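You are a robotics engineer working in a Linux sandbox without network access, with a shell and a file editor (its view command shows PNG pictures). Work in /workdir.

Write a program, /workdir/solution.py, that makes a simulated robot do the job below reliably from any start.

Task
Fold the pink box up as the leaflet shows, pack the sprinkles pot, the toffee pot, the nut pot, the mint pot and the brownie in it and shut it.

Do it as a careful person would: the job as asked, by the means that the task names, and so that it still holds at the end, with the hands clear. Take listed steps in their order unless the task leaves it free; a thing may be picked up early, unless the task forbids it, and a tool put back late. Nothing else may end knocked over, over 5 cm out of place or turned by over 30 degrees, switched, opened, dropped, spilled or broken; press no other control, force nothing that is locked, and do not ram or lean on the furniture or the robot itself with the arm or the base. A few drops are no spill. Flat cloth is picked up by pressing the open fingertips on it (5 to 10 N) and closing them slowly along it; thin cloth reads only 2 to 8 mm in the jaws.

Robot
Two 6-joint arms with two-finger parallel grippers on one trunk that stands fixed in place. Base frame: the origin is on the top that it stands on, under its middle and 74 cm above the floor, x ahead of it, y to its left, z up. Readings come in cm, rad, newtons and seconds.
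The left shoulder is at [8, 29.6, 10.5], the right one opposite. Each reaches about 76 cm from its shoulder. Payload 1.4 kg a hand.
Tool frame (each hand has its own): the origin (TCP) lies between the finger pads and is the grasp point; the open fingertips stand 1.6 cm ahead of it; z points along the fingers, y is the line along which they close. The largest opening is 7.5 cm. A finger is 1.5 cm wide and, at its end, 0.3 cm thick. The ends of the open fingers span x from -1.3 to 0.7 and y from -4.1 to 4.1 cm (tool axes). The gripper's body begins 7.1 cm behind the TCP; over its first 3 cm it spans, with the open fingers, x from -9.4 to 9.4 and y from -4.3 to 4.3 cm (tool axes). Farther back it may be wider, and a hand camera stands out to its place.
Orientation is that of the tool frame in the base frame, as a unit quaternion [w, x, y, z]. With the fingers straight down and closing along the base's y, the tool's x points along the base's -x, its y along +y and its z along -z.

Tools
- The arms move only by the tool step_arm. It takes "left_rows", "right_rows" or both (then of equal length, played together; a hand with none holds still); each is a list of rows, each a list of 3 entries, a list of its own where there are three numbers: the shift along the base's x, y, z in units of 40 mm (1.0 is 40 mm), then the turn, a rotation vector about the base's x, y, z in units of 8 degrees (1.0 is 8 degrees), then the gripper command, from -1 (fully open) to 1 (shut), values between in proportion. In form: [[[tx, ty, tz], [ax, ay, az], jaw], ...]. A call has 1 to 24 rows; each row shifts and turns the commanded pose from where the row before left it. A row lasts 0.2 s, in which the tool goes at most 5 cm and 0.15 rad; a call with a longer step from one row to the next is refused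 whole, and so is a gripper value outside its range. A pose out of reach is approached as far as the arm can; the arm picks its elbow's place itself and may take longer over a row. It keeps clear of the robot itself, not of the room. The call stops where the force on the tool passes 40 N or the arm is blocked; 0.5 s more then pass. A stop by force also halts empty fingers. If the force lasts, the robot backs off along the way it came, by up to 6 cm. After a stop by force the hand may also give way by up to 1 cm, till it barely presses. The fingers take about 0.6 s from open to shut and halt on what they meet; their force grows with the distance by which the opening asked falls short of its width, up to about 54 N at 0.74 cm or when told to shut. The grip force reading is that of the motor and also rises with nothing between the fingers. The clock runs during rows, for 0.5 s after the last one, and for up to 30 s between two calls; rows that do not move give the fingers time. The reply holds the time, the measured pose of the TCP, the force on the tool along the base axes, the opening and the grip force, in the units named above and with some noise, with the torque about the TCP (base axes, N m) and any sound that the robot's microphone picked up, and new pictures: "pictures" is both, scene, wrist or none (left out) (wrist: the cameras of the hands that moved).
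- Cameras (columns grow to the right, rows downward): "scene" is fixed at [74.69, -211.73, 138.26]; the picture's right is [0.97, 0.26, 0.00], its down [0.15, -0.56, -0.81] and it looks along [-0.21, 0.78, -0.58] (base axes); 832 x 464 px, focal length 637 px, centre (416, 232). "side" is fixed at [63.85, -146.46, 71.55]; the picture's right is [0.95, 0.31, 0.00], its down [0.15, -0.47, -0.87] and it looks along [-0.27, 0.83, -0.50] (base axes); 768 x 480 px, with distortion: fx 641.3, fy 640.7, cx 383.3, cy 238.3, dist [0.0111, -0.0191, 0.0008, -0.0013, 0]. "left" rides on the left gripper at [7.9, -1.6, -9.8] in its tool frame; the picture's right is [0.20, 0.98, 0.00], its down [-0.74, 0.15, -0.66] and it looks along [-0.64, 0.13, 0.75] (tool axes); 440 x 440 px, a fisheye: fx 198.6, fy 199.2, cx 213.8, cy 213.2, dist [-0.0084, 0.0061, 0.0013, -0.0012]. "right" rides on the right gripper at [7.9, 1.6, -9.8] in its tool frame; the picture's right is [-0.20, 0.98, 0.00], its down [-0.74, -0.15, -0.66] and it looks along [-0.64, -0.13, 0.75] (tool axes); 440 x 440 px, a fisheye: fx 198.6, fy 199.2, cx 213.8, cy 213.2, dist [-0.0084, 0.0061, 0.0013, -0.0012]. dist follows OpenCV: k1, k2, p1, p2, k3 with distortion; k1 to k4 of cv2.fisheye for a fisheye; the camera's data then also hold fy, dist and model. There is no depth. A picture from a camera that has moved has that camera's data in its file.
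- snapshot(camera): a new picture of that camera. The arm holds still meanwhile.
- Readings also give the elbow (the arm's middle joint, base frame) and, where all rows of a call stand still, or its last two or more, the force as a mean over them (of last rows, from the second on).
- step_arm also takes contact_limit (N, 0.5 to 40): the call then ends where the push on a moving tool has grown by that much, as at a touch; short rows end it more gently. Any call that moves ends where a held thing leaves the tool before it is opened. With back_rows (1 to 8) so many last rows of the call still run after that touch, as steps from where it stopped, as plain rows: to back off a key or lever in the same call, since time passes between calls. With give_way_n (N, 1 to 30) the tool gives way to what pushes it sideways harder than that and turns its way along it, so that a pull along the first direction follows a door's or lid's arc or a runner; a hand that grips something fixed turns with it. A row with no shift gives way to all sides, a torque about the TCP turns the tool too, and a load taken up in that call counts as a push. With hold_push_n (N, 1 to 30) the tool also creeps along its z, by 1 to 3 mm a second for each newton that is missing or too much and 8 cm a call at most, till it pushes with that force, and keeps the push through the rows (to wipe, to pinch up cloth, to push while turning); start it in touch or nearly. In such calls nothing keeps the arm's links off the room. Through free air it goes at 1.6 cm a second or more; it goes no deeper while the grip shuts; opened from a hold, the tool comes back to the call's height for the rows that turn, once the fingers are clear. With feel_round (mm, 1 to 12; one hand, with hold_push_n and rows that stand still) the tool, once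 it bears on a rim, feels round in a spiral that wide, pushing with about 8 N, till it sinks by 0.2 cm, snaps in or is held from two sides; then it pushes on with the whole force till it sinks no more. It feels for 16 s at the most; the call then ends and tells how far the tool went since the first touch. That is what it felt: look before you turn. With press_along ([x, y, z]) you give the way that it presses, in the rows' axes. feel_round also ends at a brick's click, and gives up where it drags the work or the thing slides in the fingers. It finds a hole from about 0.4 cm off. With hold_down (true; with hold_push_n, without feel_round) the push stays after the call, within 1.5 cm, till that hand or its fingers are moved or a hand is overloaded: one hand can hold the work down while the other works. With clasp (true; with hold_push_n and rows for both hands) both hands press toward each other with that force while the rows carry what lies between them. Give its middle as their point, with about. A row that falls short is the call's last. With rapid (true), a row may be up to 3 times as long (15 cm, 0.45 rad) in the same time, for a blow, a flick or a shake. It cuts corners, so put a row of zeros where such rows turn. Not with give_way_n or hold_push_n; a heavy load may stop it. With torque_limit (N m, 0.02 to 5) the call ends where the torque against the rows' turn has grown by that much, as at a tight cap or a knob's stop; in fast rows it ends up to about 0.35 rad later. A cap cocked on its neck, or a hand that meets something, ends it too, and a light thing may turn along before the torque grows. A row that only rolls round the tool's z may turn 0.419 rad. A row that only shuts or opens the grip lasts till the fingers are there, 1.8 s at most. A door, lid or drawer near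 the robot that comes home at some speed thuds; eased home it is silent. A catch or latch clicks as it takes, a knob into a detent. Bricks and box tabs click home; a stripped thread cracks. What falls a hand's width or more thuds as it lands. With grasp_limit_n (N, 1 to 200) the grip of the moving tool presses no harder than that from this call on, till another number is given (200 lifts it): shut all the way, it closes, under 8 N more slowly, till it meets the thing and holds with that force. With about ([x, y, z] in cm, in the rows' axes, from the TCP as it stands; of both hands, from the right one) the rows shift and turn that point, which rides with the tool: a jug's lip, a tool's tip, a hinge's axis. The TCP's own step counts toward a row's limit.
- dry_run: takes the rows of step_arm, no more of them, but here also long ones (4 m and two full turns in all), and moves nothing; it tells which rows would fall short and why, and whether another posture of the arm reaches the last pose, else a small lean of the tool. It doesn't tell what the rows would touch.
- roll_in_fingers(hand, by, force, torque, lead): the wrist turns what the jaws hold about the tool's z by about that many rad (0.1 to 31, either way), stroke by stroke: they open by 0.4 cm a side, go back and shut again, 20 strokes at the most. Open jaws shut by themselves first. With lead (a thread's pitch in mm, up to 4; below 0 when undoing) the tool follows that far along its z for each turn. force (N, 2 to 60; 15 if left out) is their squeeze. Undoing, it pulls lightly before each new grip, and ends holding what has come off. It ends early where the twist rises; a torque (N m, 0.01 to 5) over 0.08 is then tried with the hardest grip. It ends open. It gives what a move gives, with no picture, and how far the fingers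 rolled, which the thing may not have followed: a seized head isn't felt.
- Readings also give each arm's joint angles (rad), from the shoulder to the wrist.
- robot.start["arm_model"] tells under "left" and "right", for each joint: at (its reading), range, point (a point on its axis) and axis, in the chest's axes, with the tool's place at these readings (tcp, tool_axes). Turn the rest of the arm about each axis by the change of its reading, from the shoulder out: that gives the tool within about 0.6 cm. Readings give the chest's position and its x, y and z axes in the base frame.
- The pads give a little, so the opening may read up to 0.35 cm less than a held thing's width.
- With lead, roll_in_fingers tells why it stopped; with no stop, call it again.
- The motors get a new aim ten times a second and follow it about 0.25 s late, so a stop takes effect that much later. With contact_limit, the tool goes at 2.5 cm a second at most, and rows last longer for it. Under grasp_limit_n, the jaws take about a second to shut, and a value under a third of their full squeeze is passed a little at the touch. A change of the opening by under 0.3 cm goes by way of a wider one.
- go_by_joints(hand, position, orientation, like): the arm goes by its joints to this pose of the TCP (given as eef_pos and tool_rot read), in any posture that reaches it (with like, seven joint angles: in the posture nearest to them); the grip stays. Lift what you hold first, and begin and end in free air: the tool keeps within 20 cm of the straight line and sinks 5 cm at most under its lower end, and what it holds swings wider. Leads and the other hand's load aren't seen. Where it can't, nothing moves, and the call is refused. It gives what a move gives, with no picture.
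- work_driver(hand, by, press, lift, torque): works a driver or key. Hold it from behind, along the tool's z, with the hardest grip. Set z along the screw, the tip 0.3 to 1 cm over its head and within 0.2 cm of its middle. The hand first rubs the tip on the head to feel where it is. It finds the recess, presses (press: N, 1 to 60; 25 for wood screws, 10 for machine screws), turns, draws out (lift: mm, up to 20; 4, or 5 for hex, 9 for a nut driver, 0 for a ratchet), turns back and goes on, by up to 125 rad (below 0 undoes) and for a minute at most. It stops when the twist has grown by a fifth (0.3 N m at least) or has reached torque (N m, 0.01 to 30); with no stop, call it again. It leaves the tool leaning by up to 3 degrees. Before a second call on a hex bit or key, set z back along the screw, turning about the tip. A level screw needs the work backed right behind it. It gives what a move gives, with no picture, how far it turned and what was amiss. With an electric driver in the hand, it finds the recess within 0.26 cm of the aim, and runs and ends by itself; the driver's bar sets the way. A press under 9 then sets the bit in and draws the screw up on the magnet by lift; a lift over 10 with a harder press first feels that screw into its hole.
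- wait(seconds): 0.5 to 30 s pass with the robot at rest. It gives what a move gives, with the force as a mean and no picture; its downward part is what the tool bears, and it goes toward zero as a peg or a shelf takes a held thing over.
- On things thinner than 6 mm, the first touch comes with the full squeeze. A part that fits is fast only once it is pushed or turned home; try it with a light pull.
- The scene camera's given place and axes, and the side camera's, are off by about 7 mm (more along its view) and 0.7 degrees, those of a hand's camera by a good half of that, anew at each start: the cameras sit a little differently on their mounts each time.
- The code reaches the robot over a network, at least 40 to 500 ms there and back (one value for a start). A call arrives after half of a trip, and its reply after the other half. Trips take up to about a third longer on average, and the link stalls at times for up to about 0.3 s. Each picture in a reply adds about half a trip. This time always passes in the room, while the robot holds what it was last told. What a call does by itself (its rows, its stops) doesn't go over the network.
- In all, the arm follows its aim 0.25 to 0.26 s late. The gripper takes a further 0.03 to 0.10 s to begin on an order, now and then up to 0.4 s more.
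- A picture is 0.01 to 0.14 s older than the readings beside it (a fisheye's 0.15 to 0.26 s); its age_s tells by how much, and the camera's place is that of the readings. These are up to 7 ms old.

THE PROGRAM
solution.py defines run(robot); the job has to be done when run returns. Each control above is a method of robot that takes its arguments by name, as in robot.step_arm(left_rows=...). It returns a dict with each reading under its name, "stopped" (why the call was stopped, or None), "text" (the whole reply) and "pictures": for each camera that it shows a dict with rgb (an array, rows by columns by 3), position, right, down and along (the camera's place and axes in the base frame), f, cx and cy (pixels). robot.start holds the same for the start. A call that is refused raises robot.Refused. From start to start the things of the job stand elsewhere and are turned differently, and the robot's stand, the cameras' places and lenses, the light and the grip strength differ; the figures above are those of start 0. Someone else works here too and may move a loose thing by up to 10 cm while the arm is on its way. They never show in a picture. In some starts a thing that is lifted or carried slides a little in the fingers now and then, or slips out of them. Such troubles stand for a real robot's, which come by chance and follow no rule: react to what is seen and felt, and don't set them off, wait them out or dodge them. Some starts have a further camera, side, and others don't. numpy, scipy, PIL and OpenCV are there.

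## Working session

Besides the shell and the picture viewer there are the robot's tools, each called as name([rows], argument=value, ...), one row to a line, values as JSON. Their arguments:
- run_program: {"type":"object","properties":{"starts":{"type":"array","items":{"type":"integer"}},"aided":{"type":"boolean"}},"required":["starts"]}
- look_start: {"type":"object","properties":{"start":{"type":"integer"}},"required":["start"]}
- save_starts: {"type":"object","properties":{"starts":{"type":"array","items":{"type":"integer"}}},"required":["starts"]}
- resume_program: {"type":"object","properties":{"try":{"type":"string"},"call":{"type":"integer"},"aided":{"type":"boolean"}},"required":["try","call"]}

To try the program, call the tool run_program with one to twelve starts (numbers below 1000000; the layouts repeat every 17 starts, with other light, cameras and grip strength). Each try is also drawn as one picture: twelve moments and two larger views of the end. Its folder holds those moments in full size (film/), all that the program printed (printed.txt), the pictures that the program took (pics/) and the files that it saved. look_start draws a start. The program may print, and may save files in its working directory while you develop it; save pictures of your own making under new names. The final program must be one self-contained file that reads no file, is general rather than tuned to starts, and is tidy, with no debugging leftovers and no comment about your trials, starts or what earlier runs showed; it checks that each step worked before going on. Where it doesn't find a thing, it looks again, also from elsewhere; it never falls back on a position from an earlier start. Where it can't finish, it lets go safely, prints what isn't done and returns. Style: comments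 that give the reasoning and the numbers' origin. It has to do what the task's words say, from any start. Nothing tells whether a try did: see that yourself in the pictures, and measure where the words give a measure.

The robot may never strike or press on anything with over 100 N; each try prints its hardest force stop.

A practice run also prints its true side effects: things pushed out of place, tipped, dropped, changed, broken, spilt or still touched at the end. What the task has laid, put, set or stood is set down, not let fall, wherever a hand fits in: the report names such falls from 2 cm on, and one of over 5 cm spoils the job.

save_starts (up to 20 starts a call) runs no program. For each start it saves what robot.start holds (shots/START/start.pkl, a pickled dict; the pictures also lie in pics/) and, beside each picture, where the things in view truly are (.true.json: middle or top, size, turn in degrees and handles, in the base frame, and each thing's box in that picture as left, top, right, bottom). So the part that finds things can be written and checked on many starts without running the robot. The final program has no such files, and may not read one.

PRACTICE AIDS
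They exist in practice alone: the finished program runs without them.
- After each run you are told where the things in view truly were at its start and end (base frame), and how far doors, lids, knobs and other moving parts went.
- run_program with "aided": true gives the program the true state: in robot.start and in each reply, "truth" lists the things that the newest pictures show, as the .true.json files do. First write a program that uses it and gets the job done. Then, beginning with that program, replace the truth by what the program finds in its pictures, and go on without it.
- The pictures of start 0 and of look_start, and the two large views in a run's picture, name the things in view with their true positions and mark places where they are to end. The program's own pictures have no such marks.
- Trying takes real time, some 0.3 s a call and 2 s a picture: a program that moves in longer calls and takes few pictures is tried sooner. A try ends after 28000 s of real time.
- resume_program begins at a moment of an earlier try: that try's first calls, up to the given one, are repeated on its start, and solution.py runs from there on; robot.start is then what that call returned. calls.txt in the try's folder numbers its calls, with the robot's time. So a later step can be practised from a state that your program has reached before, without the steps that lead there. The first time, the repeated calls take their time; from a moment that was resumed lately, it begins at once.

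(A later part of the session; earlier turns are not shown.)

```bash
cd /workdir; cat src/30_fold.py
```

```text
# ---------------------------------------------------------------- looking at the box
def place(s, n, yaw):
    return table(s, n), rot(Z, yaw)


def between(a, b, n=6):
    turn = wrap(bearing(b[1][:, 0]) - bearing(a[1][:, 0]))
    return [(a[0] + (b[0] - a[0]) * t, rot(Z, turn * t) @ a[1]) for t in np.arange(1, n + 1) / n]


def stands(h, box, cm=2.5):
    """Whether the box is at this place, give or take so much at its middle and at the lid's end."""
    return all(np.linalg.norm(h.at(0, y, 0) - box[0] - y * box[1][:, 1]) < cm for y in (0, 22))


def upright(p, tilt=0.0, roll=0.0):
    """Fingers down and tilted outward, camera toward the shoulder."""
    return rot(np.cross(outward(p), Z), tilt) @ frame(-Z, -outward(p)) @ rot(Z, roll)


def glance(h, x, y, z, roll=0.0, over=8.0):
    """A picture with the fingers over this point of the box."""
    p = h.at(x, y, z); h.travel(*hover(p, upright(p, 0 if roll else 12, roll), 0), 7.5, over=over, grasp_limit_n=200)
    return h.view()


def agreement(fits):
    """How much of the model's edges does show, over the least that a true fit gives (so 1 and more is good)."""
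    fits = [f for f in fits if f]
    if not fits: return 0
    hit, plain = (np.concatenate([f[key] for f in fits]) for key in ('hit', 'plain'))
    # A true fit finds 70 % of the outline against the table and 45 % of the rest, a false one 15 %.
    each = [f['hit'].mean() / 0.22 for f in fits if len(f['hit']) > 80]
    return min(each + [(hit * (1 + plain)).sum() / max(40, np.where(plain, 1.2, 0.28).sum())])


def locate(h, views, moved, **unsure):
    """Fit the box to these views. If it is not where it was left, search the pink in them and in the scene camera's. Returns whether it was there."""
    h.expect(**{name: guesses[0] for name, guesses in unsure.items()}); x, P = h.x.copy(), h.P.copy()
    if agreement(h.study(views, moved, **unsure)) > 1: return True
    h.x, h.P = x.copy(), P.copy(); tried = []
    scene = View(h.picture(h.robot.snapshot(camera='scene')['pictures']['scene']))
    for box in pink_places(views[-1:] + [scene], h.angles, h.box(), 21, 100):
        h.x, h.P = x.copy(), P.copy(); h.put(box); good = agreement(h.study(views[-1:], (1.5, 4), **unsure))
        tried.append((good, h.box()) if good > 0.9 else (0, box))
    h.x, h.P = x, P; h.put(max(tried, key=lambda t: t[0])[1]); h.loosen(1.0, 3); print('   SEARCHED', [t[0] for t in tried])
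    return False


def look(h, y, z=11.0, moved=(1.0, 2.0), **unsure):
    """Look at the box from its left and from its right: one view alone leaves a wall's angle open."""
    h.expect(**{name: guesses[0] for name, guesses in unsure.items()})
    for again in range(3):
        first = math.copysign(70, joints(*h.pose())[0][5])
        views = [glance(h, 0, y, z + 2 * again, roll) for roll in (first, -first)]
        if locate(h, views, moved, **unsure): return views
    raise GiveUp('the box is not to be seen')


def room(h, poses, enough=0.3):
    """How far these poses keep the joints from their stops (rad), and the hand from the table, the leaflet and the other arm (10 cm count as 1)."""
    least = min(enough, *[min(margin(p, R), (p[2] + (BODY @ R[2]).min() - 0.7) / 5, (h.off_leaflet(p + HULL @ R.T).min() - 1) / 10) for p, R, *_ in poses])
    return least if least < 0 else min(least, *[(h.off_other(p, R) - 1.5) / 10 for p, R, *_ in poses[::max(1, len(poses) // 5)]])


def best(h, plans, avoid=None):
    """Of several lists of poses, the index of the one that leaves the most room, also to these points; of equal ones, the first."""
    def spared(plan): return 1 if avoid is None else min(off_hand(avoid, p, R).min() for p, R, *_ in plan) / 8
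    rooms = [min(room(h, plan), spared(plan)) - 0.05 * i / len(plans) for i, plan in enumerate(plans)]; print('plan', where(), int(np.argmax(rooms)), round(max(rooms), 2))
    return int(np.argmax(rooms))


# ---------------------------------------------------------------- side walls
REACH = 1.7


def crowding(h):
    """By how many cm the leaflet stands too near for the forearm to reach over the box at its usual places."""
    return float(np.clip(25.3 - h.off_leaflet(table(48, -8)), 0, 5))


def walls_place(h):
    """Where the side walls are folded. Turned about the shoulder, it is reached as easily."""
    (c, B), foot, H = place(48, -8, 66), SHOULDER * [1, 1, 0], rot(Z, -2.6 * crowding(h))
    return foot + H @ (c - foot), H @ B


def pinch_ear(h, side):
    """One finger holds the side wall down, the other takes the ear's end and tilts it up."""
    name = 'earF' + 'LR'[side > 0]; angle = h.angles[name]; top = 44 - angle
    o, u = h.at(side * 10.8, -8.8, 0), h.dir(-Y); axis = np.cross(u, Z)
    def pose(cam, pitch, at, z, lean, gap, press=0.0):
        R = rot(axis, lean) @ rot(-u * np.sign(cam @ axis), pitch) @ frame(-Z, cam)
        tip = o + at * u + Z * (z + 0.45 * abs(R[2, 0]) + max(0, 0.3 * math.sin(math.radians(lean))))
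        return loaded(tip + gap / 2 * rot(axis, lean) @ u - REACH * R[:, 2], R, -press * Z, tip)
    ways = [(h.dir(c * X), pitch) for pitch in (0, 8, -8, 16, -16) for c in (-side, side)]
    way = ways[best(h, [[pose(*w, -1, 4, -3, 7.4), pose(*w, -1, 0, top, 6)] for w in ways])]
    p, R = pose(*way, -1, 1.3 + 5 * math.sin(math.radians(angle)), -3, 7.45)
    h.travel(p + 1.5 * Z, R, 7.45, over=7); h.settle(p, R)
    h.go(*pose(*way, -1, 0, -3, 7.45), speed=0.5, trimmed=True)
    h.go(*pose(*way, -1.2, 0, -3, 1 + 5.92 * math.cos(math.radians(angle))), 0, rest=2, grasp_limit_n=11, trimmed=True)
    gap = min(h.opening, 7)
    h.move([(*pose(*way, -1 + 0.6 * t, 0.35, top * t, gap - 0.8 * t, 12), 0) for t in (0.2, 0.4, 0.6, 0.8, 1)], turn=8, trimmed=True)
    p, R = h.pose(); h.go(p - 0.5 * R[:, 2] + 0.3 * Z, R, 7.5, grasp_limit_n=200)
    h.go(p - 3 * R[:, 2] + 3 * Z)


def lift_side(h, side, to):
    """Clamp the raised ear across its two edges: it is a lever for the side wall, and a handle for the blank."""
    wall, ear = 'side' + 'LR'[side > 0], 'earF' + 'LR'[side > 0]
    p = (side * 11.33, -8.8 - 3.5 * math.cos(math.radians(h.angles[ear])), 2.2)
    grips = [rot(-X, pitch) @ frame(-Z, Y) for pitch in (8, 14, 2, 20)]
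    R = grips[best(h, [[h.on(wall, p, R), h.on(wall, p, R, to, **{wall: 62})] for R in grips])]
    q, Q = h.on(wall, p, R)
    h.travel(q + 3 * Z, Q, 6.5, over=7); h.settle(q + 0.4 * Z, Q, within=0.2)
    h.go(q, Q, trimmed=True); h.go(None, None, 0, rest=2, grasp_limit_n=40, trimmed=True)
    if not stands(h, to, 0.1):
        h.move([(*h.on(wall, p, R, b), 0) for b in between(h.box(), to)], speed=1.5, turn=4, trimmed=True); h.put(to)
    h.move([(*h.on(wall, p, R, **{wall: a}), 0) for a in (10, 20, 30, 40, 50, 62, 50, 40, 30)], turn=6, trimmed=True)
    h.go(None, None, 6.5, grasp_limit_n=200, trimmed=True)
    q, Q = h.pose(); h.go(q - 5 * Q[:, 2])


WIDTH = {'side': 5.15, 'wing': 4.35, 'flap': 4.2}


def astride(name, along, pitch, cam, wall, hand, gap, depth=2.1):
    """A pose on the flat parent panel: the jaws lie astride this panel's free edge, turned about its crease by `hand`,
    and the outer pad's tip touches the panel, which is turned by `wall`, so deep below that edge."""
    at, axis = axis_of(name); out = np.cross(Z, axis)
    R = rot(axis, hand) @ frame(rot(Z, pitch) @ -out, cam * axis)
    tip = at + along * axis + rot(axis, wall) @ ((WIDTH[name[:4]] - depth) * out - CARD / 2 * Z)
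    return tip + rot(axis, hand) @ Z * gap / 2 - REACH * R[:, 2], R


# The hand's lean and gap while the outer finger goes over the crease to the one that presses on the card.
FLATTEN = {6.8: 10, 6.1: 20, 5.4: 30, 4.7: 32, 4.0: 32, 3.2: 32, 2.4: 29, 2.15: 25, 1.9: 21}


def flatten(h, name, spots, last):
    """Fold an upright panel flat on its parent: one finger holds that down, just beyond the panel's sweep."""
    at, axis = axis_of(name); out = np.cross(Z, axis); width = WIDTH[name[:4]]; c, B = h.box()
    anchor = min(width + 0.8, 7.0 - width * math.cos(math.radians(h.angles[name])))
    def pose(along, pitch, cam, lean, gap, z=0.0, press=0.0):
        R = rot(axis, lean) @ rot(out, pitch) @ frame(-Z, cam * axis)
        tip = at + along * axis - anchor * out + Z * (CARD / 2 + z + 0.45 * abs(R[2, 0]) + 0.3 * math.sin(math.radians(lean)))
        p = tip + gap / 2 * rot(axis, lean) @ out - REACH * R[:, 2]
        return (*loaded(c + B @ p, B @ R, -press * B @ (Z + 0.1 * out), c + B @ tip), gap)
    way = [(lean, gap) for gap, lean in FLATTEN.items() if gap > last + 0.4] + [(FLATTEN[last], last)]
    grips = [(np.array([*spot, 0]) @ axis, pitch, cam) for spot in spots for pitch in (0, 10, -10, 20, -20) for cam in (1, -1)]
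    grip = grips[best(h, [[pose(*g, 0, 7.5, 6)] + [pose(*g, *w) for w in way] for g in grips])]
    h.travel(*pose(*grip, 0, 7.5, 9), grasp_limit_n=25); h.settle(*pose(*grip, 0, 7.5, 0.8), within=0.2, speed=2)
    h.go(*pose(*grip, 0, 7.5, 0, 16), rest=1, trimmed=True)
    for w in way:
        h.go(*pose(*grip, *w, 0, 20), turn=8, trimmed=True)
    PEEK(h)
    h.move([pose(*grip, *w, 0, 16) for w in way[-2::-1]] + [pose(*grip, 0, 7.5, 0, 8), pose(*grip, 0, 7.5, 9)], turn=8, trimmed=True)


def fold_side(h, side):
    """Clamp the half-raised side wall and fold it flat on the base, since it springs back by about 75 degrees."""
    wall = 'side' + 'LR'[side > 0]
    up = [(a, a, CARD) for a in np.linspace(45, 153, 11)]
    def pose(grip, *where, **more): return h.on('base', *astride(wall, *grip, *where, **more))
    grips = [(side * 3.2, side * pitch, -side) for pitch in (15, 22, 30, 38)]
    grip = grips[best(h, [[pose(g, *w) for w in up] for g in grips])]
    # The lower finger goes in just under the wall's edge.
    q, Q = pose(grip, 45, 45, CARD); normal = h.dir(-side, 0, 1) / math.sqrt(2); gap = 4.0
    edge = h.on(wall, (side * 13.8, 0, 0), Q)[0]
    start = q + normal * ((edge - q) @ normal - 0.5 + gap / 2) + 0.4 * Q[:, 2]
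    h.travel(start - 4 * Q[:, 2], Q, gap, over=7); h.settle(start - 3 * Q[:, 2], Q, within=0.2)
    h.go(start, Q, speed=1.5, trimmed=True)
    h.move([(start + (q - start) / 2, Q, 2.0), (q, Q, 0)], speed=0.5, rest=2, grasp_limit_n=40, trimmed=True)
    h.move([(*pose(grip, *w), 0) for w in up + up[-2:3:-1]], turn=6, trimmed=True)
    h.go(None, None, 3, grasp_limit_n=200, trimmed=True)
    q, Q = h.pose(); h.go(q - 5 * Q[:, 2])


def tipped(box, hinge, degrees):
    """The box's pose when it is turned about the crease at this y, which stays on the table."""
    c, B = box; at = c + B @ [0, hinge, 0]; H = rot(B[:, 0], degrees)
    return at + H @ (c - at), H @ B


def carry(h, *stations, spots=(0, -5, 5), depth=2.6):
    """Hold the box by a side wall and take it through these poses, each a list of small steps."""
    plans = []
    for side in (-1, 1):
        wall = 'side' + 'LR'[side > 0]
        for y in spots:
            for pitch in (10, 25, 18, -5, -20):
                for cam in (Y, -Y):
                    p, R = (side * (13.8 + REACH - depth), y, CARD / 2), frame(rot(Z, side * pitch) @ (-side * X), cam)
                    plans.append([h.on(wall, p, R, b) for b in [h.box()] + sum(stations, [])])
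    (q, Q), *way = plans[best(h, plans)]
    h.travel(q - (depth + 1) * Q[:, 2], Q, 3.5, grasp_limit_n=200); h.go(q, Q, speed=1.5)
    h.go(None, None, 0, rest=2, grasp_limit_n=200)
    for steps in stations:
        h.move([(*w, 0) for w in way[:len(steps)]], speed=1.5, turn=4, rest=1); way = way[len(steps):]
    h.put(stations[-1][-1])
    h.go(None, None, 3)
    q, Q = h.pose(); h.go(q - (depth + 2.4) * Q[:, 2])


# ---------------------------------------------------------------- the second hand
def call_helper(g, h, x, y):
    """Bring the other hand over this point of the box, and let it see the box for itself."""
    h.draw_in(-50); g.hear(h); g.draw_in(bearing(g.at(-x, y, 0) - SHOULDER))
    views = [g.view()]
    for back, z in ((8, 14), (2, 10.5)):
        p = g.at(-x, y, z); p -= back * outward(p)
        g.travel(*hover(p, upright(p, 20), 0), over=7); views.append(g.view())
    g.learn_mount(views); x, P = g.x.copy(), g.P.copy()
    if agreement(g.study(views, (0, 0))) < 0.8:
        g.x, g.P = x, P
        raise Stopped('the other hand does not find the box')


def hold_down(g, h, x, y, force=14, tilt=36, roll=0):
    """The other hand presses on this point of the card, so that the box stays where it is."""
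    call_helper(g, h, x, y)
    tip = g.at(-x, y, CARD)
    R = upright(tip, tilt, roll); p = tip - min(FINGERS[:4] @ R.T, key=lambda q: q[2])
    g.move([(p + 6.5 * Z, R, 0), (p + 2.5 * Z, R, 0)], speed=2, grasp_limit_n=200); g.note_lag()
    g.go(p, R, speed=0.7, trimmed=True); g.go(*loaded(p, R, -force * Z, tip), speed=0.7, turn=2, rest=2, trimmed=True)


def let_go(g):
    p, R = g.pose(); g.go(p + 0.5 * Z, R, speed=1.0, turn=3); g.go(p + 7 * Z, R); g.draw_in()


# ---------------------------------------------------------------- ears
EARS = place(54, -1, 45)
# The edges of the shut fingers in tool axes, from the tip 5 cm up, as the hand's camera shows them.
FINGERS = np.array([(x, side * (0.3 + 0.2 * d), 1.6 - d) for d in np.arange(0, 5.1, 0.25)
                    for x in (-0.7 - 0.65 * d, 0.7 + 0.08 * d) for side in (-1, 1)])


def touch(point, push, R, depth):
    """The TCP's place when the shut fingers, reaching so far below this point of an upright card's
    top edge, touch it from behind; and the slope of the side that touches."""
    rim = (FINGERS - TIP * Z) @ R.T
    near = (rim[rim[:, 2] < depth] @ push).max()
    return point - depth * Z - near * push - TIP * R[:, 2], (near - (rim[:4] @ push).max()) / depth


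def fold_ear(h, side, end, peak):
    """Push the ear round with the shut fingers, far past square."""
    ear, wall = 'ear' + 'FB'[end > 0] + 'LR'[side > 0], 'side' + 'LR'[side > 0]; start = h.angles[ear]
    def path(tilt, roll, swing):
        way, slopes = [], []
        for a in (start - 16, *np.linspace(start, peak, 12)):
            # The push ends as on a wall at 73 degrees: farther out it would bend the wall's crease open again.
            point, A = h.on(ear, (side * 13.5, end * 13.1, 0), np.eye(3), **{ear: a, wall: np.interp(a, (110, peak), (h.angles[wall], 73))})
            R = upright(point, tilt, roll + side * end * swing * (a - peak / 2))
            p, slope = touch(point, unit(A[:, 2] * [1, 1, 0]), R, 2.4)
            way.append((p, R)); slopes.append(slope)
        return room(h, [(way[0][0] + 3.5 * Z, way[0][1])] + way, 0.2) - 0.2 * np.mean(slopes[4:]) - 0.0005 * abs(tilt), way
    _, way = max((path(tilt, roll, swing) for tilt in (-10, 0, 10, 20, 30) for roll in (-80, -40, 0, 40, 80) for swing in (-0.4, 0, 0.4)), key=lambda w: w[0])
    p, R = way[0]
    h.travel(p + 3.5 * Z, R, 0, grasp_limit_n=200)
    h.move([(*q, 0) for q in way], speed=1.5, rest=1); h.trim(*way[-1], speed=1); PEEK(h)
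    h.move([(*q, 0) for q in way[-2:5:-1]] + [(*hover(*way[6], 7), 0)], speed=2)


# ---------------------------------------------------------------- the front wall
FRONT = place(33, 0, 43)


def across(h, y, z, gap, lean, push=(0.0, 0.0), pitch=22):
    """Jaws along the box, with the tip of the leading pad at this place and pushing so hard (y, z)."""
    R = h.box()[1] @ rot(X, lean) @ rot(-Y, pitch) @ frame(-Z, -X); tip = h.at(0.3, y, z + 0.17)
    ahead = h.dir(rot(X, lean) @ Y)
    return (*loaded(tip - gap / 2 * ahead - REACH * R[:, 2], R, h.dir(0, *push), tip), gap)


def on_front(panel, y, z, front, top=0.0, inner=0.0):
    """Where this point of the flat blank's middle line gets to, and the normal of the panel's outside."""
    Rs, ts = placements(dict(front=front, top=top, inner=inner)); k = NAMES.index(panel)
    return Rs[k] @ [0, y, z] + ts[k], -Rs[k][:, 2]


def square_side(h, side, y=-6.0):
    """Push a side wall upright and let it come back slowly: the crease's friction then keeps it as steep as it can rest."""
    wall = 'side' + 'LR'[side > 0]
    def path(tilt, roll):
        way, slopes = [], []
        for a in np.linspace(52, 104, 7):
            point, _ = h.on(wall, (side * 13.8, y, 0), np.eye(3), **{wall: a}); R = upright(point, tilt, roll)
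            p, slope = touch(point, h.dir(-side * X), R, 1.4)
            way.append((p, R, 0)); slopes.append(slope)
        return room(h, [(way[0][0] + 3.5 * Z, way[0][1])] + way, 0.2) - 0.2 * np.mean(slopes) - 0.0005 * abs(tilt), way
    _, way = max((path(tilt, roll) for tilt in (-30, -20, -10, 0, 10, 20) for roll in range(-100, 101, 20)), key=lambda w: w[0])
    p, R, _ = way[0]
    h.travel(p + 3.5 * Z, R, 0, grasp_limit_n=200)
    h.move(way, speed=1.5, rest=1)
    h.move(way[-2:1:-1], speed=0.2); PEEK(h)
    h.withdraw(0, 5)


class SideHold:
    """The other hand holds its near side wall and presses it on the table; its readings tell if the box slides."""
    def __init__(s, g, y=3.5):
        s.g, s.y, s.p = g, y, (-(13.8 + REACH - 2.8), y, CARD / 2)
        grips = [frame(rot(Z, -pitch) @ X, cam) for pitch in (30, 35, 25) for cam in (Y, -Y)]
        s.R = grips[best(g, [[g.on('sideL', s.p, R), g.on('sideL', s.p, R, sideL=90)] for R in grips])]
        q, Q = g.on('sideL', s.p, s.R)
        g.travel(q - 4 * Q[:, 2], Q, 4.0, grasp_limit_n=200); g.go(q, Q, speed=1.5); g.note_lag()
        g.go(q, Q, 0, rest=2, trimmed=True); s.stand(g.angles['sideL'])

    def stand(s, degrees, force=24):
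        g = s.g; way = [g.on('sideL', s.p, s.R, sideL=a) for a in np.linspace(g.angles['sideL'], degrees, 4)[1:]]
        g.move([(*loaded(*w, -force * Z, g.at(-8.65, s.y, 0)), 0) for w in way], speed=1.0, turn=4, rest=1, trimmed=True)
        g.expect(2, sideL=degrees)

    def crease(s, h):
        """The point of the wall's crease under the jaws, and the crease's bearing, as the first hand sees them."""
        s.g.read(h.reply); p, R = s.g.pose(); R = R @ s.R.T
        return MIRROR @ (p + R @ [-8.65 - s.p[0], 0, 0]), bearing(MIRROR @ R[:, 1])

    def tie(s, h): s.tied = h.box(), s.crease(h)

    def follow(s, h):
        ((c, B), (p0, a0)), (p, a) = s.tied, s.crease(h); H = rot(Z, a - a0)
        h.put((p + H @ (c - p0), H @ B)); print('      follow', B.T @ (h.box()[0] - c), round(a - a0, 1))


def roll_front(h, hold):
    """Push the front wall up against the side that the other hand holds, press the inner wall over the ears, and squeeze the two together."""
    gap = 4.1
    def under(front, lean, gap, more=0.0):
        edge, _ = on_front('inner', -19.8, 0, front); ahead, down = rot(X, lean) @ Y, rot(X, lean) @ -Z
        depth = min(1.5, (edge[2] - 0.55 - gap * ahead[2]) / -down[2])
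        tip = edge + depth * down - (0.3 + 0.2 * depth) * ahead + more * Y
        return across(h, tip[1], tip[2], gap, lean)
    def on_inner(bend):
        top = min(0.85 * bend, 85)
        return on_front('inner', np.interp(bend, (40, 90, 180), (-18.3, -18.7, -18.4)), 0, 90.5, top, bend - top)[0]
    def over(ahead, down):
        lean = max(3, 18 - ahead / 5)
        return across(h, on_inner(ahead)[1] - 0.3 * np.clip((100 - ahead) / 20, 0, 1), on_inner(down)[2], gap if ahead < 60 else 5.2, lean)
    def bent():
        p, R = h.pose(); c, B = h.box(); tip = B.T @ (p + REACH * R[:, 2] - c) + (h.opening / 2 + 0.3) * Y
        return math.degrees(math.atan2(tip[1] + 9.15, tip[2] - 5.5))
    def step(pose): h.track([pose], most=36); hold.follow(h)
    def bend_to(goal):
        for _ in range(14):
            bend = max(0, bent()); print('      bend', round(bend)); PEEK(h)
            if bend > goal: return
            step(over(bend + 18, bend + np.interp(bend, (30, 80), (4, 14))))
        raise Stopped('the inner wall does not go over')
    hold.tie(h); start = h.angles['front']; p, R, _ = under(start, 24, 0, -1.5)
    h.travel(p + 0.3 * Z, R, 0, over=9)
    for front, lean, opening in ((start, 24, 0), (start / 2 + 23, 23, 0), (46, 22, 0), (58, 20, gap), (72, 20, gap)): step(under(front, lean, opening))
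    PEEK(h); hold.stand(95); h.read(hold.g.reply); hold.follow(h); PEEK(h)
    step(under(82, 20, gap)); step(over(0, 0)); bend_to(84)
    # The fold has pushed the free side's ear into the tray, where it would wedge the wall. Rocking lets it slide back.
    for stroke in range(9):
        bias = h.bias; h.press([over(72, 72)], speed=0.6); h.bias = bias; h.press([over(96, 96)], speed=0.6)
        if stroke > 1 and h.force[2] < 10: break
    bend_to(97)
    g = hold.g; p, R = g.pose(); g.go(p, R, speed=1, turn=3); g.go(None, None, 2.5); PEEK(h)
    for bend in (112, 126, 140):
        tip = on_inner(bend); h.track([across(h, tip[1], tip[2], tip[1] + 9.45, 0)], most=38, grasp_limit_n=40); PEEK(h)
    for force in (20, 26, 30, 26, 30):
        for z in (2.0, 1.5): h.track([across(h, -6.7, z, 2.7, 0)], most=38, grasp_limit_n=200)
        # The tabs ride over the base to their slots and lift the fold as they do, so the hand must not bear down yet.
        p, R = h.pose(); h.go(p, R, rest=1); h.grip(200); PEEK(h)
        # The jaws have drawn the box to where its front, at y = -9.3, lies on the outer pad.
        p, R = h.pose(); c, B = h.box(); h.put((c + B[:, 1] * ((p - c) @ B[:, 1] + 9.3 - max(0.97, h.opening) / 2), B))
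        if h.opening > 1.25: continue
        # Rocked about the fold's outer corner, the inner fingertip draws the inner wall down, and the tabs into their slots.
        h.grip(30); h.note_lag(); z = (h.pose()[0] - across(h, -8.33, 0, 0.97, 0)[0])[2]
        for lean, down in ((0, force), (7, force), (14, force), (0, 0)):
            t = math.radians(lean); p, R, _ = across(h, -8.33, z - 0.97 * math.sin(t), 0.97 * math.cos(t) + 3.9 * math.sin(t), -lean, (0, -down))
            h.press([(p, R, 0)], speed=0.5, turn=3, rest=1); PEEK(h)
        # A wall that has not caught springs open and bears on both pads.
        h.press([(None, None, 1.7)], rest=2, grasp_limit_n=200); PEEK(h)
        if h.squeeze < 1.2: break
    else: raise Stopped('the tabs do not catch in their slots')
    h.go(None, None, 4); h.withdraw(0, 6); PEEK(h)


def seat_tabs(h):
    """Press on the fold's inner crease till both tabs are heard to click into their slots."""
    for y, force in ((-8.5, 24), (-8.3, 28), (-8.7, 28), (-8.1, 30), (-8.5, 32), (-8.9, 30)):
        if h.clicks + h.other.clicks >= 2: break
        h.settle(*across(h, y, 6.2, 0, 0), within=0.1, speed=1.5); h.go(*across(h, y, 5.3, 0, 0), speed=0.5, trimmed=True)
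        h.press([across(h, y, 5.45, 0, 0, (0, -force))], speed=0.5, turn=2, rest=2); PEEK(h)
        h.go(*across(h, y, 5.6, 0, 0), speed=0.5, turn=2, trimmed=True); h.withdraw(0, 2)
    return h.clicks + h.other.clicks >= 2
```

```bash
cd /workdir; cat src/20_hand.py; cat src/00_head.py
```

```text
# ---------------------------------------------------------------- one hand
TIP = 1.6
MIRROR = np.diag([1.0, -1.0, 1.0])
# State of the calibration: 6 joint offsets, 3 sags, camera mount (3 turns, 3 shifts), box x, y, yaw, its creases.
JOINTS, SAG, TURN, SHIFT, BOX, FOLDS = slice(0, 6), slice(6, 9), slice(9, 12), slice(12, 15), slice(15, 18), slice(18, None)
STATE = 18 + len(CREASES)


# The hand's outermost points in tool axes: open fingertips, body, camera.
HULL = np.array([(x, y, z) for y in (-4.3, 4.3) for x, z in ((0, 1.7), (-9.4, -7.1), (-4, -7.1), (2, -7.1))] + [(10, y, -9) for y in (-1, 4)])
BODY = HULL[HULL[:, 2] < 0]
# More points on the hand, about 4 cm apart: between the fingers, on the body and round the wrist.
SKIN = np.vstack([HULL, [(x, y, z) for y in (-4.3, 0, 4.3) for x, z in ((0, 1.7), (-4, -3), (1, -3), (-9.4, -7.1), (-6, -7.1), (2, -7.1), (-9.4, -10))],
                  [(6, 1.6, -9)], [(x, y, z) for x in (-8.4, -4.4, -0.4) for y in (-4, 0, 4) for z in (-13, -16.6, -20)]])


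def off_hand(P, p, R):
    """How far points are from the hand's body, wrist, camera and shut fingers."""
    q = (P - p) @ R; d = TIP - q[:, 2]
    blocks = (((-3.7, 0, -8.5), (5.7, 4.3, 1.7)), ((-4.4, 0, -15), (4, 4, 5)), ((8.5, 1.6, -10.5), (1.5, 1.5, 1.5)))
    fingers = np.max([0.84 * (-q[:, 0] - 0.7 - 0.65 * d), q[:, 0] - 1.4, np.abs(q[:, 1]) - 0.5 - 0.2 * d, -d, d - 8.7], 0)
    return np.min([fingers] + [(np.abs(q - middle) - half).max(1) for middle, half in blocks], 0)


def lowest(p, R):
    return p[2] + (HULL @ R[2]).min()


def table(s, n):
    """A point so far along the table's edge, and away from it, from the robot's middle."""
    return np.array([s + n, n - s, 0]) / math.sqrt(2)


def hover(p, R, over):
    """This pose raised till the hand is so high over the table; tilted outward where the wrist's stop calls for it."""
    tried = []
    for tilt in range(0, 64, 4):
        Q = rot(np.cross(outward(p), Z), tilt) @ R
        q = p + Z * max(0, over - lowest(p, Q)); tried.append((margin(q, Q) - 0.001 * tilt, q, Q))
        if margin(q, Q) > 0.05: return q, Q
    return max(tried, key=lambda t: t[0])[1:]


def mirrored(name):
    return name[:-1] + {'L': 'R', 'R': 'L'}.get(name[-1], name[-1])


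class Hand:
    """Moves one arm in true coordinates, and learns from the box how these differ from the readings."""
    def __init__(s, robot, name):
        s.robot, s.name = robot, name
        s.M = MIRROR if name == 'left' else np.eye(3)
        s.x = np.zeros(STATE); s.x[SAG] = np.radians([0.14, 0.27, 0.55])
        s.P = np.diag(np.r_[np.radians([1.0, 2, 2, 2.5, 2.5, 3]), np.radians([0.06, 0.12, 0.3]), np.radians([0.5] * 3), [0.4] * 3, 2, 2, 0.1, [0.002] * len(CREASES)] ** 2)
        s.read(robot.start); s.sync(); s.gap = s.opening; s.clicks = 0; s.adrift = False
        # The leaflet's foot, its axes and half its width; until it is seen, all the room that it may take.
        s.leaflet = s.M @ table(35, 15), s.M @ rot(Z, -45), 30

    def read(s, reply):
        s.reply = reply; w, *v = reply[s.name + '_tool_rot']
        s.read_p = s.M @ np.array(reply[s.name + '_eef_pos'], float)
        s.read_R = s.M @ Rotation.from_quat([*v, w]).as_matrix() @ s.M
        s.force = s.M @ np.array(reply[s.name + '_wrist_force'], float)
        s.opening, s.squeeze = reply[s.name + '_opening'], reply[s.name + '_grip_force']; s.body = spheres(*s.pose())

    def picture(s, pic):
        if s.name == 'right': return pic
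        pic = dict(pic, rgb=np.ascontiguousarray(pic['rgb'][:, ::-1]), cx=pic['rgb'].shape[1] - 1 - pic['cx'])
        for key, sign in (('position', 1), ('right', -1), ('down', 1), ('along', 1)): pic[key] = sign * MIRROR @ pic[key]
        if pic.get('model') == 'radial': pic['dist'] = np.array(pic['dist']) * [1, 1, 1, -1, 1]
        return pic

    @staticmethod
    def levers(p, R):
        _, axes, at = joints(p, R)
        masses = ((1.2, (at[1] + at[2]) / 2, 1), (1.0, (at[2] + at[3]) / 2, 2), (0.6, at[4], 3), (0.9, p - 12 * R[:, 2], 3))
        out = np.cross(axes[1], Z)
        return axes, at, np.array([sum(0.0981 * m * ((c - at[j]) @ out) for m, c, last in masses if j <= last) for j in (1, 2, 3)])

    def bent(s, p, R, sign):
        """Reading -> truth (sign 1), truth -> reading (sign -1)."""
        axes, at, torque = s.levers(p, R); d = s.x[JOINTS].copy(); d[1:4] += s.x[SAG] * torque
        for j in range(5, -1, -1):
            H = exp(sign * d[j] * axes[j]); p, R = at[j] + H @ (p - at[j]), H @ R
        return p, R

    def pose(s): return s.bent(s.read_p, s.read_R, 1)

    def sync(s):
        s.cmd = s.read_p, s.read_R; s.bias = np.zeros(6); s.adrift = True

    def anchor(s):
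        """Rows go on from the robot's last aim, which is known only roughly after a stop. A move by joints names it outright."""
        x, y, z, w = Rotation.from_matrix(s.M @ s.cmd[1] @ s.M).as_quat().tolist()
        try:
            s.read(s.robot.go_by_joints(hand=s.name, position=(s.M @ s.cmd[0]).tolist(), orientation=[w, x, y, z], like=s.reply[s.name + '_joint angles']))
        except s.robot.Refused as e:
            print('REFUSED', e); return
        s.adrift = False; SHOW(s)

    def off_leaflet(s, P):
        """How far points are from the leaflet, which is 27 cm high and leans back by 27 degrees."""
        foot, axes, half = s.leaflet; along, back, up = np.moveaxis((P - foot) @ axes, -1, 0)
        return np.max([np.abs(along) - half, up - 27, 0.45 * up - 0.89 * back], 0)

    def off_other(s, p, R):
        """How far this arm, at this pose, is from the other arm as it stands, and its links from the leaflet, which they may pass closer."""
        a, b = spheres(p, R), s.other.body; links = a[a[:, 3] > 3]
        arms = np.linalg.norm(a[:, None, :3] - b[:, :3] @ MIRROR, axis=2) - a[:, 3:] - b[:, 3]
        return min(arms.min(), (s.off_leaflet(links[:, :3]) - links[:, 3]).min() + 2)

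    def aim(s): return s.bent(*s.cmd, 1)

    def move(s, way, speed=3.0, turn=7.0, rest=0, picture=False, trimmed=False, may_stop=False, **options):
        """Through the poses (place, axes, gap; None: as before) at cm and degrees a row. Returns why it stopped."""
        last, steps = (*s.aim(), s.gap), [(*s.cmd, s.gap)]; asked = []
        if way and not trimmed: s.bias = np.zeros(6)
        for p, R, g in way:
            pose = last[0] if p is None else p + s.bias[:3], last[1] if R is None else exp(s.bias[3:]) @ R, last[2] if g is None else g
            # The robot refuses a row of over 5 cm or 8.6 degrees, and ends the call at one out of reach.
            for q, Q, gap in steps_to(last, pose, speed, turn):
                steps += steps_to(steps[-1], (*within_reach(*s.bent(q, Q, -1)), gap), 4.9, 8.5); asked.append((*s.bent(q, Q, -1), gap))
            last = pose
        steps = steps[1:] + steps[-1:] * rest
        CHECK(s, asked)
        while steps:
            part, steps, rows = steps[:24], steps[24:], []
            for p, R, g in part:
                turned = log(s.M @ R @ s.cmd[1].T @ s.M)
                # The jaws make a change of under 0.3 cm by way of a wider opening, which would let go.
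                if abs(g - s.gap) < 0.33 and 0 < g < 7.4: g = s.gap
                rows.append([(s.M @ (p - s.cmd[0]) / 4).tolist(), (np.degrees(turned) / 8).tolist(), float(np.clip(1 - g / 3.75, -1, 1))])
                s.cmd, s.gap = (p, R), g
            s.read(s.robot.step_arm(**{s.name + '_rows': rows}, pictures='wrist' if picture and not steps else 'none', **options))
            s.clicks += s.reply['text'].count('click')
            why = s.reply['stopped'] or ('out of reach' if 'out of reach' in s.reply['text'] else None)
            if why:
                s.sync(); break
        if way or why: SHOW(s)
        if why and not may_stop: raise Stopped(why)
        return why

    def go(s, p=None, R=None, gap=None, **options): return s.move([(p, R, gap)], **options)

    def grip(s, limit):
        """Shut the jaws, and wait till they bear on something: under a low limit they close slowly."""
        s.press([(None, None, 0)], rest=2, grasp_limit_n=limit)
        for _ in range(5):
            if s.squeeze > 0.5 * min(limit, 50): break
            s.move([], rest=2, may_stop=True)

    def note_lag(s):
        q, Q = s.pose(); a, A = s.aim(); s.bias = np.r_[a - q, log(A @ Q.T)]

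    def trim(s, p, R, **options):
        """In free air: take out what the joints' friction left of the way."""
        s.note_lag()
        return s.go(p, R, rest=1, trimmed=True, **options)

    def press(s, way, **options):
        """A move against card that is not gripped: the robot may take its sliding for a lost load, and stop."""
        bias = s.bias
        for pose in way:
            for last in (False, False, True):
                s.bias = bias; why = s.go(*pose, trimmed=True, may_stop=not last, **options)
                if not why: break
                if 'left the tool' not in why: raise Stopped(why)

    def track(s, way, most=26.0, **options):
        """Push something that gives: each step asks for as much more as the soft arm fell short at the last one."""
        for pose in way:
            s.note_lag(); s.press([pose], **{'speed': 2.0, 'turn': 8.0, **options}); TIPS(s, pose)
            if np.linalg.norm(s.force) > most: raise Stopped('the card does not give')

    def settle(s, p, R, gap=None, within=0.13, **options):
        why = s.go(p, R, gap, **options)
        for _ in range(3):
            if why or np.linalg.norm(s.pose()[0] - p) < within: break
            why = s.trim(p, R)
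        return why

    def descend(s, p, R, heights, gap=None):
        """Down to this pose in stages. The joints' friction then acts one way only, and each stage makes up for the last one's error.
        Returns whether the way was free; friction alone reads up to 8 N."""
        s.go(*hover(p + heights[0] * Z, R, -9), gap, speed=2)
        for z in heights[1:]:
            if s.force[2] > 9: return False
            s.note_lag(); s.go(*hover(p + z * Z, R, -9), speed=1.5, trimmed=True)
        return s.pose()[0][2] < p[2] + 0.9

    def travel(s, p, R, gap=None, over=9.0, clear=3.0, again=2, **options):
        """Up, across by the joints (which keeps them off their stops), and down to this pose."""
        card = s.card(); card = card[card[:, 2] > 1.5]
        def high(q, Q):
            """Also so far clear over any card within 4 cm of the hand."""
            q, Q = hover(q, Q, over); P = q + SKIN @ Q.T
            lack = (card[:, 2] + clear - P[:, 2:]) * (np.linalg.norm(P[:, None, :2] - card[:, :2], axis=2) < 4)
            return hover(q, Q, lowest(q, Q) + lack.max(initial=0))
        a, b = high(*s.pose()), high(p, R)
        if s.adrift and not s.go(*a, may_stop=True): s.anchor()
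        qa, qb = joints(*a)[0], joints(*b)[0]
        n = max(1, math.ceil(np.abs((qb - qa) * [1.4, 1, 1, 1, 1, 1]).max() / 0.13))
        across = [high(*forward(qa + (qb - qa) * t)) for t in np.arange(1, n + 1) / n]
        across = [(q + outward(q) * max(0, 10.5 - foot_room(q, Q)), Q) for q, Q in across]
        for q, Q in across[:-1]:
            while s.off_leaflet(q + HULL @ Q.T).min() < 4 and foot_room(q, Q) > 12: q -= outward(q)
        why = s.move([(*a, None)] + [(*q, gap) for q in across] + [(p, R, gap)], **{'speed': 4.0, 'turn': 8.0, 'may_stop': True, **options})
        # Where one row fell short, the rest of the way is planned anew from there.
        if why == 'out of reach' and again: s.travel(p, R, gap, over, clear, again - 1, **options)
        elif why: raise Stopped(why)

    def withdraw(s, back, up=0.0, gap=None, **options):
        """Back along the fingers, and up."""
        p, R = s.pose(); p1 = p - back * R[:, 2]
        return s.move([(*hover(q, R, -9), gap) for q in (p1, p1 + up / 2 * Z, p1 + up * Z)[back == 0:3 if up else 1]], **options)

    def draw_in(s, toward=None):
        """Fold the arm to 25 cm from its shoulder, where it can swing past the leaflet; then swing it to this bearing."""
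        turns = [joints(*s.pose())[0][0]] + ([] if toward is None else [math.radians(toward)])
        poses = [forward([b, -0.37, 1.94, 1.07, math.pi / 2, 0]) for b in turns]; over = 9
        def room(p, R): return s.off_leaflet(p + HULL @ R.T).min()
        while min(room(*hover(*pose, over)) for pose in poses) < 3: over += 2
        for pose in poses: s.travel(*hover(*pose, over), 7.5, over=over, grasp_limit_n=200)

    # ---- the box frame
    def box(s): return np.array([*s.x[BOX][:2], 0.0]), rot(Z, math.degrees(s.x[BOX][2]))

    def at(s, *q):
        c, B = s.box(); return c + B @ np.array(q, float).ravel()

    def dir(s, *v): return s.box()[1] @ np.array(v, float).ravel()

    def on(s, panel, p, R, box=None, **angles):
        """Where a pose given on the flat blank gets to with this panel, for the box's present or given place."""
        Rs, ts = placements({**s.angles, **angles}); k = NAMES.index(panel); c, B = box or s.box()
        return c + B @ (Rs[k] @ np.array(p, float) + ts[k]), B @ Rs[k] @ R

    def card(s, names=NAMES, **angles):
        c, B = s.box(); return c + card_points({**s.angles, **angles}, names) @ B.T

    def off_card(s):
        """A function that tells how far points are from the card that stands up, and from the room under it."""
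        card = np.vstack([s.card() - z * Z for z in range(12)]); tree = cKDTree(card[card[:, 2] > 1].tolist() + [[0, 0, -99]])
        return lambda P: tree.query(P, distance_upper_bound=3)[0] - CARD / 2

    def put(s, box):
        s.x[BOX] = *box[0][:2], math.radians(bearing(box[1][:, 0]))

    @property
    def angles(s): return dict(zip(CREASES, np.degrees(s.x[FOLDS])))

    def expect(s, spread=8.0, **angles):
        """These creases have been bent to about these angles."""
        for name, a in angles.items():
            i = 18 + CREASES.index(name); s.x[i] = math.radians(a)
            s.P[i, :] = s.P[:, i] = 0; s.P[i, i] = math.radians(spread) ** 2

    def hear(s, other):
        """Take over what the other hand knows of the box; in the mirrored world left and right change places."""
        s.x[BOX] = other.x[BOX] * [1, -1, -1] + [0, 0, math.pi]
        s.P[BOX, :] = s.P[:, BOX] = 0; s.loosen(1.5, 2.5)
        s.leaflet = MIRROR @ other.leaflet[0], MIRROR @ other.leaflet[1], other.leaflet[2]
        s.expect(1.5, **{mirrored(n): a for n, a in other.angles.items()})

    def loosen(s, cm, degrees):
        s.P[BOX, BOX] += np.diag([cm, cm, math.radians(degrees)]) ** 2

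    # ---- seeing
    def view(s, fresh=True):
        if fresh: s.move([], rest=1, picture=True)
        pic = s.picture(s.reply['pictures'][s.name]); told = Camera(pic)
        v = View(pic); v.opening = s.opening; v.read_pose = s.read_p, s.read_R
        v.mount = s.read_R.T @ (told.p - s.read_p), s.read_R.T @ told.R
        s.place(v)
        v.block(hand_outline(v))
        return v

    def place(s, v):
        v.tool_p, v.tool_R = s.bent(*v.read_pose, 1)
        v.p, v.R = v.tool_p + v.tool_R @ (v.mount[0] + s.x[SHIFT]), v.tool_R @ exp(s.x[TURN]) @ v.mount[1]

    def learn_mount(s, views):
        """The fingertips' place in the picture tells how the camera sits on its mount."""
        for side in (-1, 1):
            for _ in range(2):
                found = []
                for v in views:
                    tip = APEX * [1, side, 1] + [0, side * v.opening / 2, 0]
                    def pixel(x): return v.lens((tip - v.mount[0] - x[SHIFT]) @ exp(x[TURN]) @ v.mount[1])
                    a = find_apex(v, pixel(s.x))
                    if a is not None: found.append(a - pixel(s.x))
            if not found: continue
            H = np.stack([(pixel(s.x + 1e-4 * e) - pixel(s.x)) / 1e-4 for e in np.eye(STATE)], 1)
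            K = s.P @ H.T @ np.linalg.inv(H @ s.P @ H.T + 0.7 ** 2 * np.eye(2))
            s.x = s.x + K @ np.median(found, 0); s.P = s.P - K @ H @ s.P

    def fit(s, v):
        """Lay the box on this picture, and learn from it. The box stands on the table and the hand is free."""
        s.place(v); c, B = s.box(); axes, at, torque = s.levers(v.tool_p, v.tool_R)
        H = np.zeros((6, STATE)); H[:, JOINTS] = np.vstack([axes.T, np.cross(axes, v.p - at).T])
        H[:, SAG] = H[:, 1:4] * torque; H[:3, TURN] = H[3:, SHIFT] = v.tool_R
        H[3:5, 15:17] = -np.eye(2); H[:, 17] = -np.r_[Z, np.cross(Z, v.p - c)]
        H = np.vstack([B.T @ H[:3], B.T @ H[3:], np.eye(STATE)[FOLDS]])
        # What the model leaves out acts mostly as play in the wrist.
        play = H[:, 3:6] * math.radians(0.2)
        C = H @ s.P @ H.T + play @ play.T + np.diag([math.radians(0.1) ** 2] * 3 + [0.06 ** 2] * 3 + [math.radians(0.2) ** 2] * len(CREASES))
        f = fit_card(v, B.T @ v.R, B.T @ (v.p - c), s.angles, C)
        if f is None: return None
        K = s.P @ H.T @ np.linalg.inv(C)
        s.x = s.x + K @ f['x']; s.P = s.P - K @ (C - f['cov']) @ K.T; s.P = (s.P + s.P.T) / 2
        return f

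    def study(s, views, moved=(1.0, 2.0), **unsure):
        """Fit the views after something has moved. unsure: crease -> angles that it may have, the likeliest first."""
        s.loosen(*moved); x, P = s.x.copy(), s.P.copy()
        def attempt(guess):
            s.x, s.P = x.copy(), P.copy(); s.expect(**guess)
            fits = [s.fit(v) for v in views]
            return sum(f['score'] for f in fits if f), guess, s.x, s.P, fits
        top = attempt({name: guesses[0] for name, guesses in unsure.items()})
        for name, guesses in unsure.items():
            for a in guesses[1:]:
                other = attempt({**top[1], name: a})
                # A guess that merely hides the panel gets no marks against it, and must not win by that.
                i = 18 + CREASES.index(name)
                if other[0] > top[0] + 4 and s.P[i, i] < math.radians(4) ** 2: top = other
        _, _, s.x, s.P, fits = top
        FIT(s, views, fits, unsure)
        return fits
import math

import cv2
import numpy as np
from scipy.spatial import cKDTree
from scipy.spatial.transform import Rotation

X, Y, Z = np.eye(3)


class GiveUp(Exception):
    """A step cannot be done; the text says which."""


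class Stopped(Exception):
    """A move has not got to its end."""


def unit(v):
    v = np.asarray(v, float)
    return v / np.linalg.norm(v)


def exp(v):
    """Rotation matrix of a rotation vector in radians."""
    return cv2.Rodrigues(np.asarray(v, float))[0]


def log(R):
    return Rotation.from_matrix(R).as_rotvec()


def rot(axis, degrees):
    return exp(unit(axis) * math.radians(degrees))


def frame(z, x):
    """Tool axes with the fingers along z and the camera as near to x as can be."""
    z = unit(z)
    x = unit(x - z * (x @ z))
    return np.stack([x, np.cross(z, x), z], 1)


def heading(degrees):
    return np.array([math.cos(math.radians(degrees)), math.sin(math.radians(degrees)), 0.0])


def bearing(v):
    return math.degrees(math.atan2(v[1], v[0]))


def wrap(degrees, period=360):
    return (degrees + period / 2) % period - period / 2


# ---------------------------------------------------------------- the arm's geometry
# Lengths and ranges are those of robot.start["arm_model"] for the right arm.
# The left arm is its mirror image and is worked in a mirrored world.
SHOULDER = np.array([6.0, -30.0, 10.5])
UPPER_ARM, FOREARM, FOREARM_BEND, WRIST_LINK = 26.4, 25.224, 0.2402, 7.4
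WRIST_TO_TCP = np.array([4.4, 0.0, 16.62])
JOINT_LOW = np.array([-2.583, -1.536, FOREARM_BEND + 0.2, -1.536, 0.035, -2.059])
JOINT_HIGH = np.array([3.019, 2.059, 3.054, 1.536, 3.107, 2.059])


def joints(p, R):
    """Joint angles for a tool pose, with each joint's axis and a point on it."""
    wrist = p - R @ WRIST_TO_TCP
    w = wrist - SHOULDER
    q1 = math.atan2(w[1], w[0])
    out, side = np.array([math.cos(q1), math.sin(q1), 0]), np.array([-math.sin(q1), math.cos(q1), 0])
    z = R[:, 2]
    pitch = math.atan2(z @ out, z[2]) % (2 * math.pi)
    link = math.sin(pitch) * out + math.cos(pitch) * Z
    u, v = (w - WRIST_LINK * link) @ out - 2, (w - WRIST_LINK * link)[2]
    cos_elbow = (u * u + v * v - UPPER_ARM ** 2 - FOREARM ** 2) / (2 * UPPER_ARM * FOREARM)
    elbow = math.acos(min(1, max(-1, cos_elbow)))
    q2 = math.atan2(u, v) - math.atan2(FOREARM * math.sin(elbow), UPPER_ARM + FOREARM * math.cos(elbow))
    q3 = elbow + FOREARM_BEND
    x0 = math.cos(pitch) * out - math.sin(pitch) * Z
    y0 = np.cross(z, x0)
    q = np.array([q1, q2, q3, pitch - q2 - q3, math.acos(min(1, max(-1, z @ side))),
                  math.atan2(R[:, 0] @ y0, R[:, 0] @ x0)])
    p2 = SHOULDER + 2 * out
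    p3 = p2 + UPPER_ARM * (math.sin(q2) * out + math.cos(q2) * Z)
    return q, np.array([Z, side, side, side, x0, z]), np.array([SHOULDER, p2, p3, wrist - WRIST_LINK * link, wrist, wrist])


def forward(q):
    """The tool pose for these joint angles."""
    out, side = heading(math.degrees(q[0])), heading(math.degrees(q[0]) + 90)
    def along(angle): return math.sin(angle) * out + math.cos(angle) * Z
    pitch = q[1] + q[2] + q[3]
    wrist = SHOULDER + 2 * out + UPPER_ARM * along(q[1]) + FOREARM * along(q[1] + q[2] - FOREARM_BEND) + WRIST_LINK * along(pitch)
    z = math.sin(q[4]) * along(pitch) + math.cos(q[4]) * side
    R = exp(q[5] * z) @ frame(z, along(pitch + math.pi / 2))
    return wrist + R @ WRIST_TO_TCP, R


def outward(p):
    """The level direction from the shoulder to this point."""
    return unit((p - SHOULDER) * [1, 1, 0])


def radius(p):
    """How far this point is from the axis of the arm's first joint."""
    return math.hypot(*(p - SHOULDER)[:2])


def foot_room(p, R):
    """The same for the hand's camera."""
    return radius(p + R @ [7.9, 1.6, -9.8])


def margin(p, R):
    """How far (rad) the nearest joint is from its stop, or the hand's camera from the arm's own foot (15 cm count as 1)."""
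    q = joints(p, R)[0]
    return min((q - JOINT_LOW).min(), (JOINT_HIGH - q).min(), (foot_room(p, R) - 9.5) / 15)


def spheres(p, R):
    """Balls (middle, radius) that cover the arm: upper arm, forearm, wrist link, wrist motor, hand, rail, camera, fingers."""
    _, axes, at = joints(p, R); wrist = at[4]
    rods = ((at[1], at[2], 3.8), (at[2], at[3], 3.8), (at[3], wrist - 4 * axes[4], 3.5), (wrist, wrist - 6 * axes[4], 3.5), (wrist, wrist + 8 * R[:, 2], 4),
            (p + R @ [-8, 0, -8.6], p + R @ [2, 0, -8.6], 3), (p + R @ [0, 0, -12], p + R @ [9, 1.6, -11], 2.5), (p + R @ [-2, 0, -7], p, 2.5))
    return np.array([(*(a + (b - a) * t), r) for a, b, r in rods for t in np.linspace(0, 1, 2 + int(np.linalg.norm(b - a) / 3))])


def within_reach(p, R):
    """This pose, or the one next to it that the joints' stops allow."""
    q = joints(p, R)[0]; allowed = np.clip(q, JOINT_LOW + 0.03, JOINT_HIGH - 0.03)
    return (p, R) if (q == allowed).all() else forward(allowed)


def steps_to(a, b, cm, degrees):
    """Even steps from one pose (place, axes, gap) to another, none longer than given."""
    r = log(b[1] @ a[1].T); n = max(1, math.ceil(max(np.linalg.norm(b[0] - a[0]) / cm, math.degrees(np.linalg.norm(r)) / degrees) - 1e-6))
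    return [(a[0] + (b[0] - a[0]) * t, exp(r * t) @ a[1], a[2] + (b[2] - a[2]) * t) for t in np.arange(1, n + 1) / n]


# N cm per rad, measured by pressing a fingertip on the table.
STIFFNESS = np.array([200.0, 300, 350, 18, 17, 8]) * 100


def loaded(p, R, force, point):
    """The pose to ask for, so that the soft joints stand at (p, R) while the tool presses with this force at this point."""
    _, axes, at = joints(p, R)
    give = np.cross(axes, point - at) @ force / STIFFNESS
    for j in range(5, -1, -1):
        H = exp(give[j] * axes[j])
        p, R = at[j] + H @ (p - at[j]), H @ R
    return p, R
```

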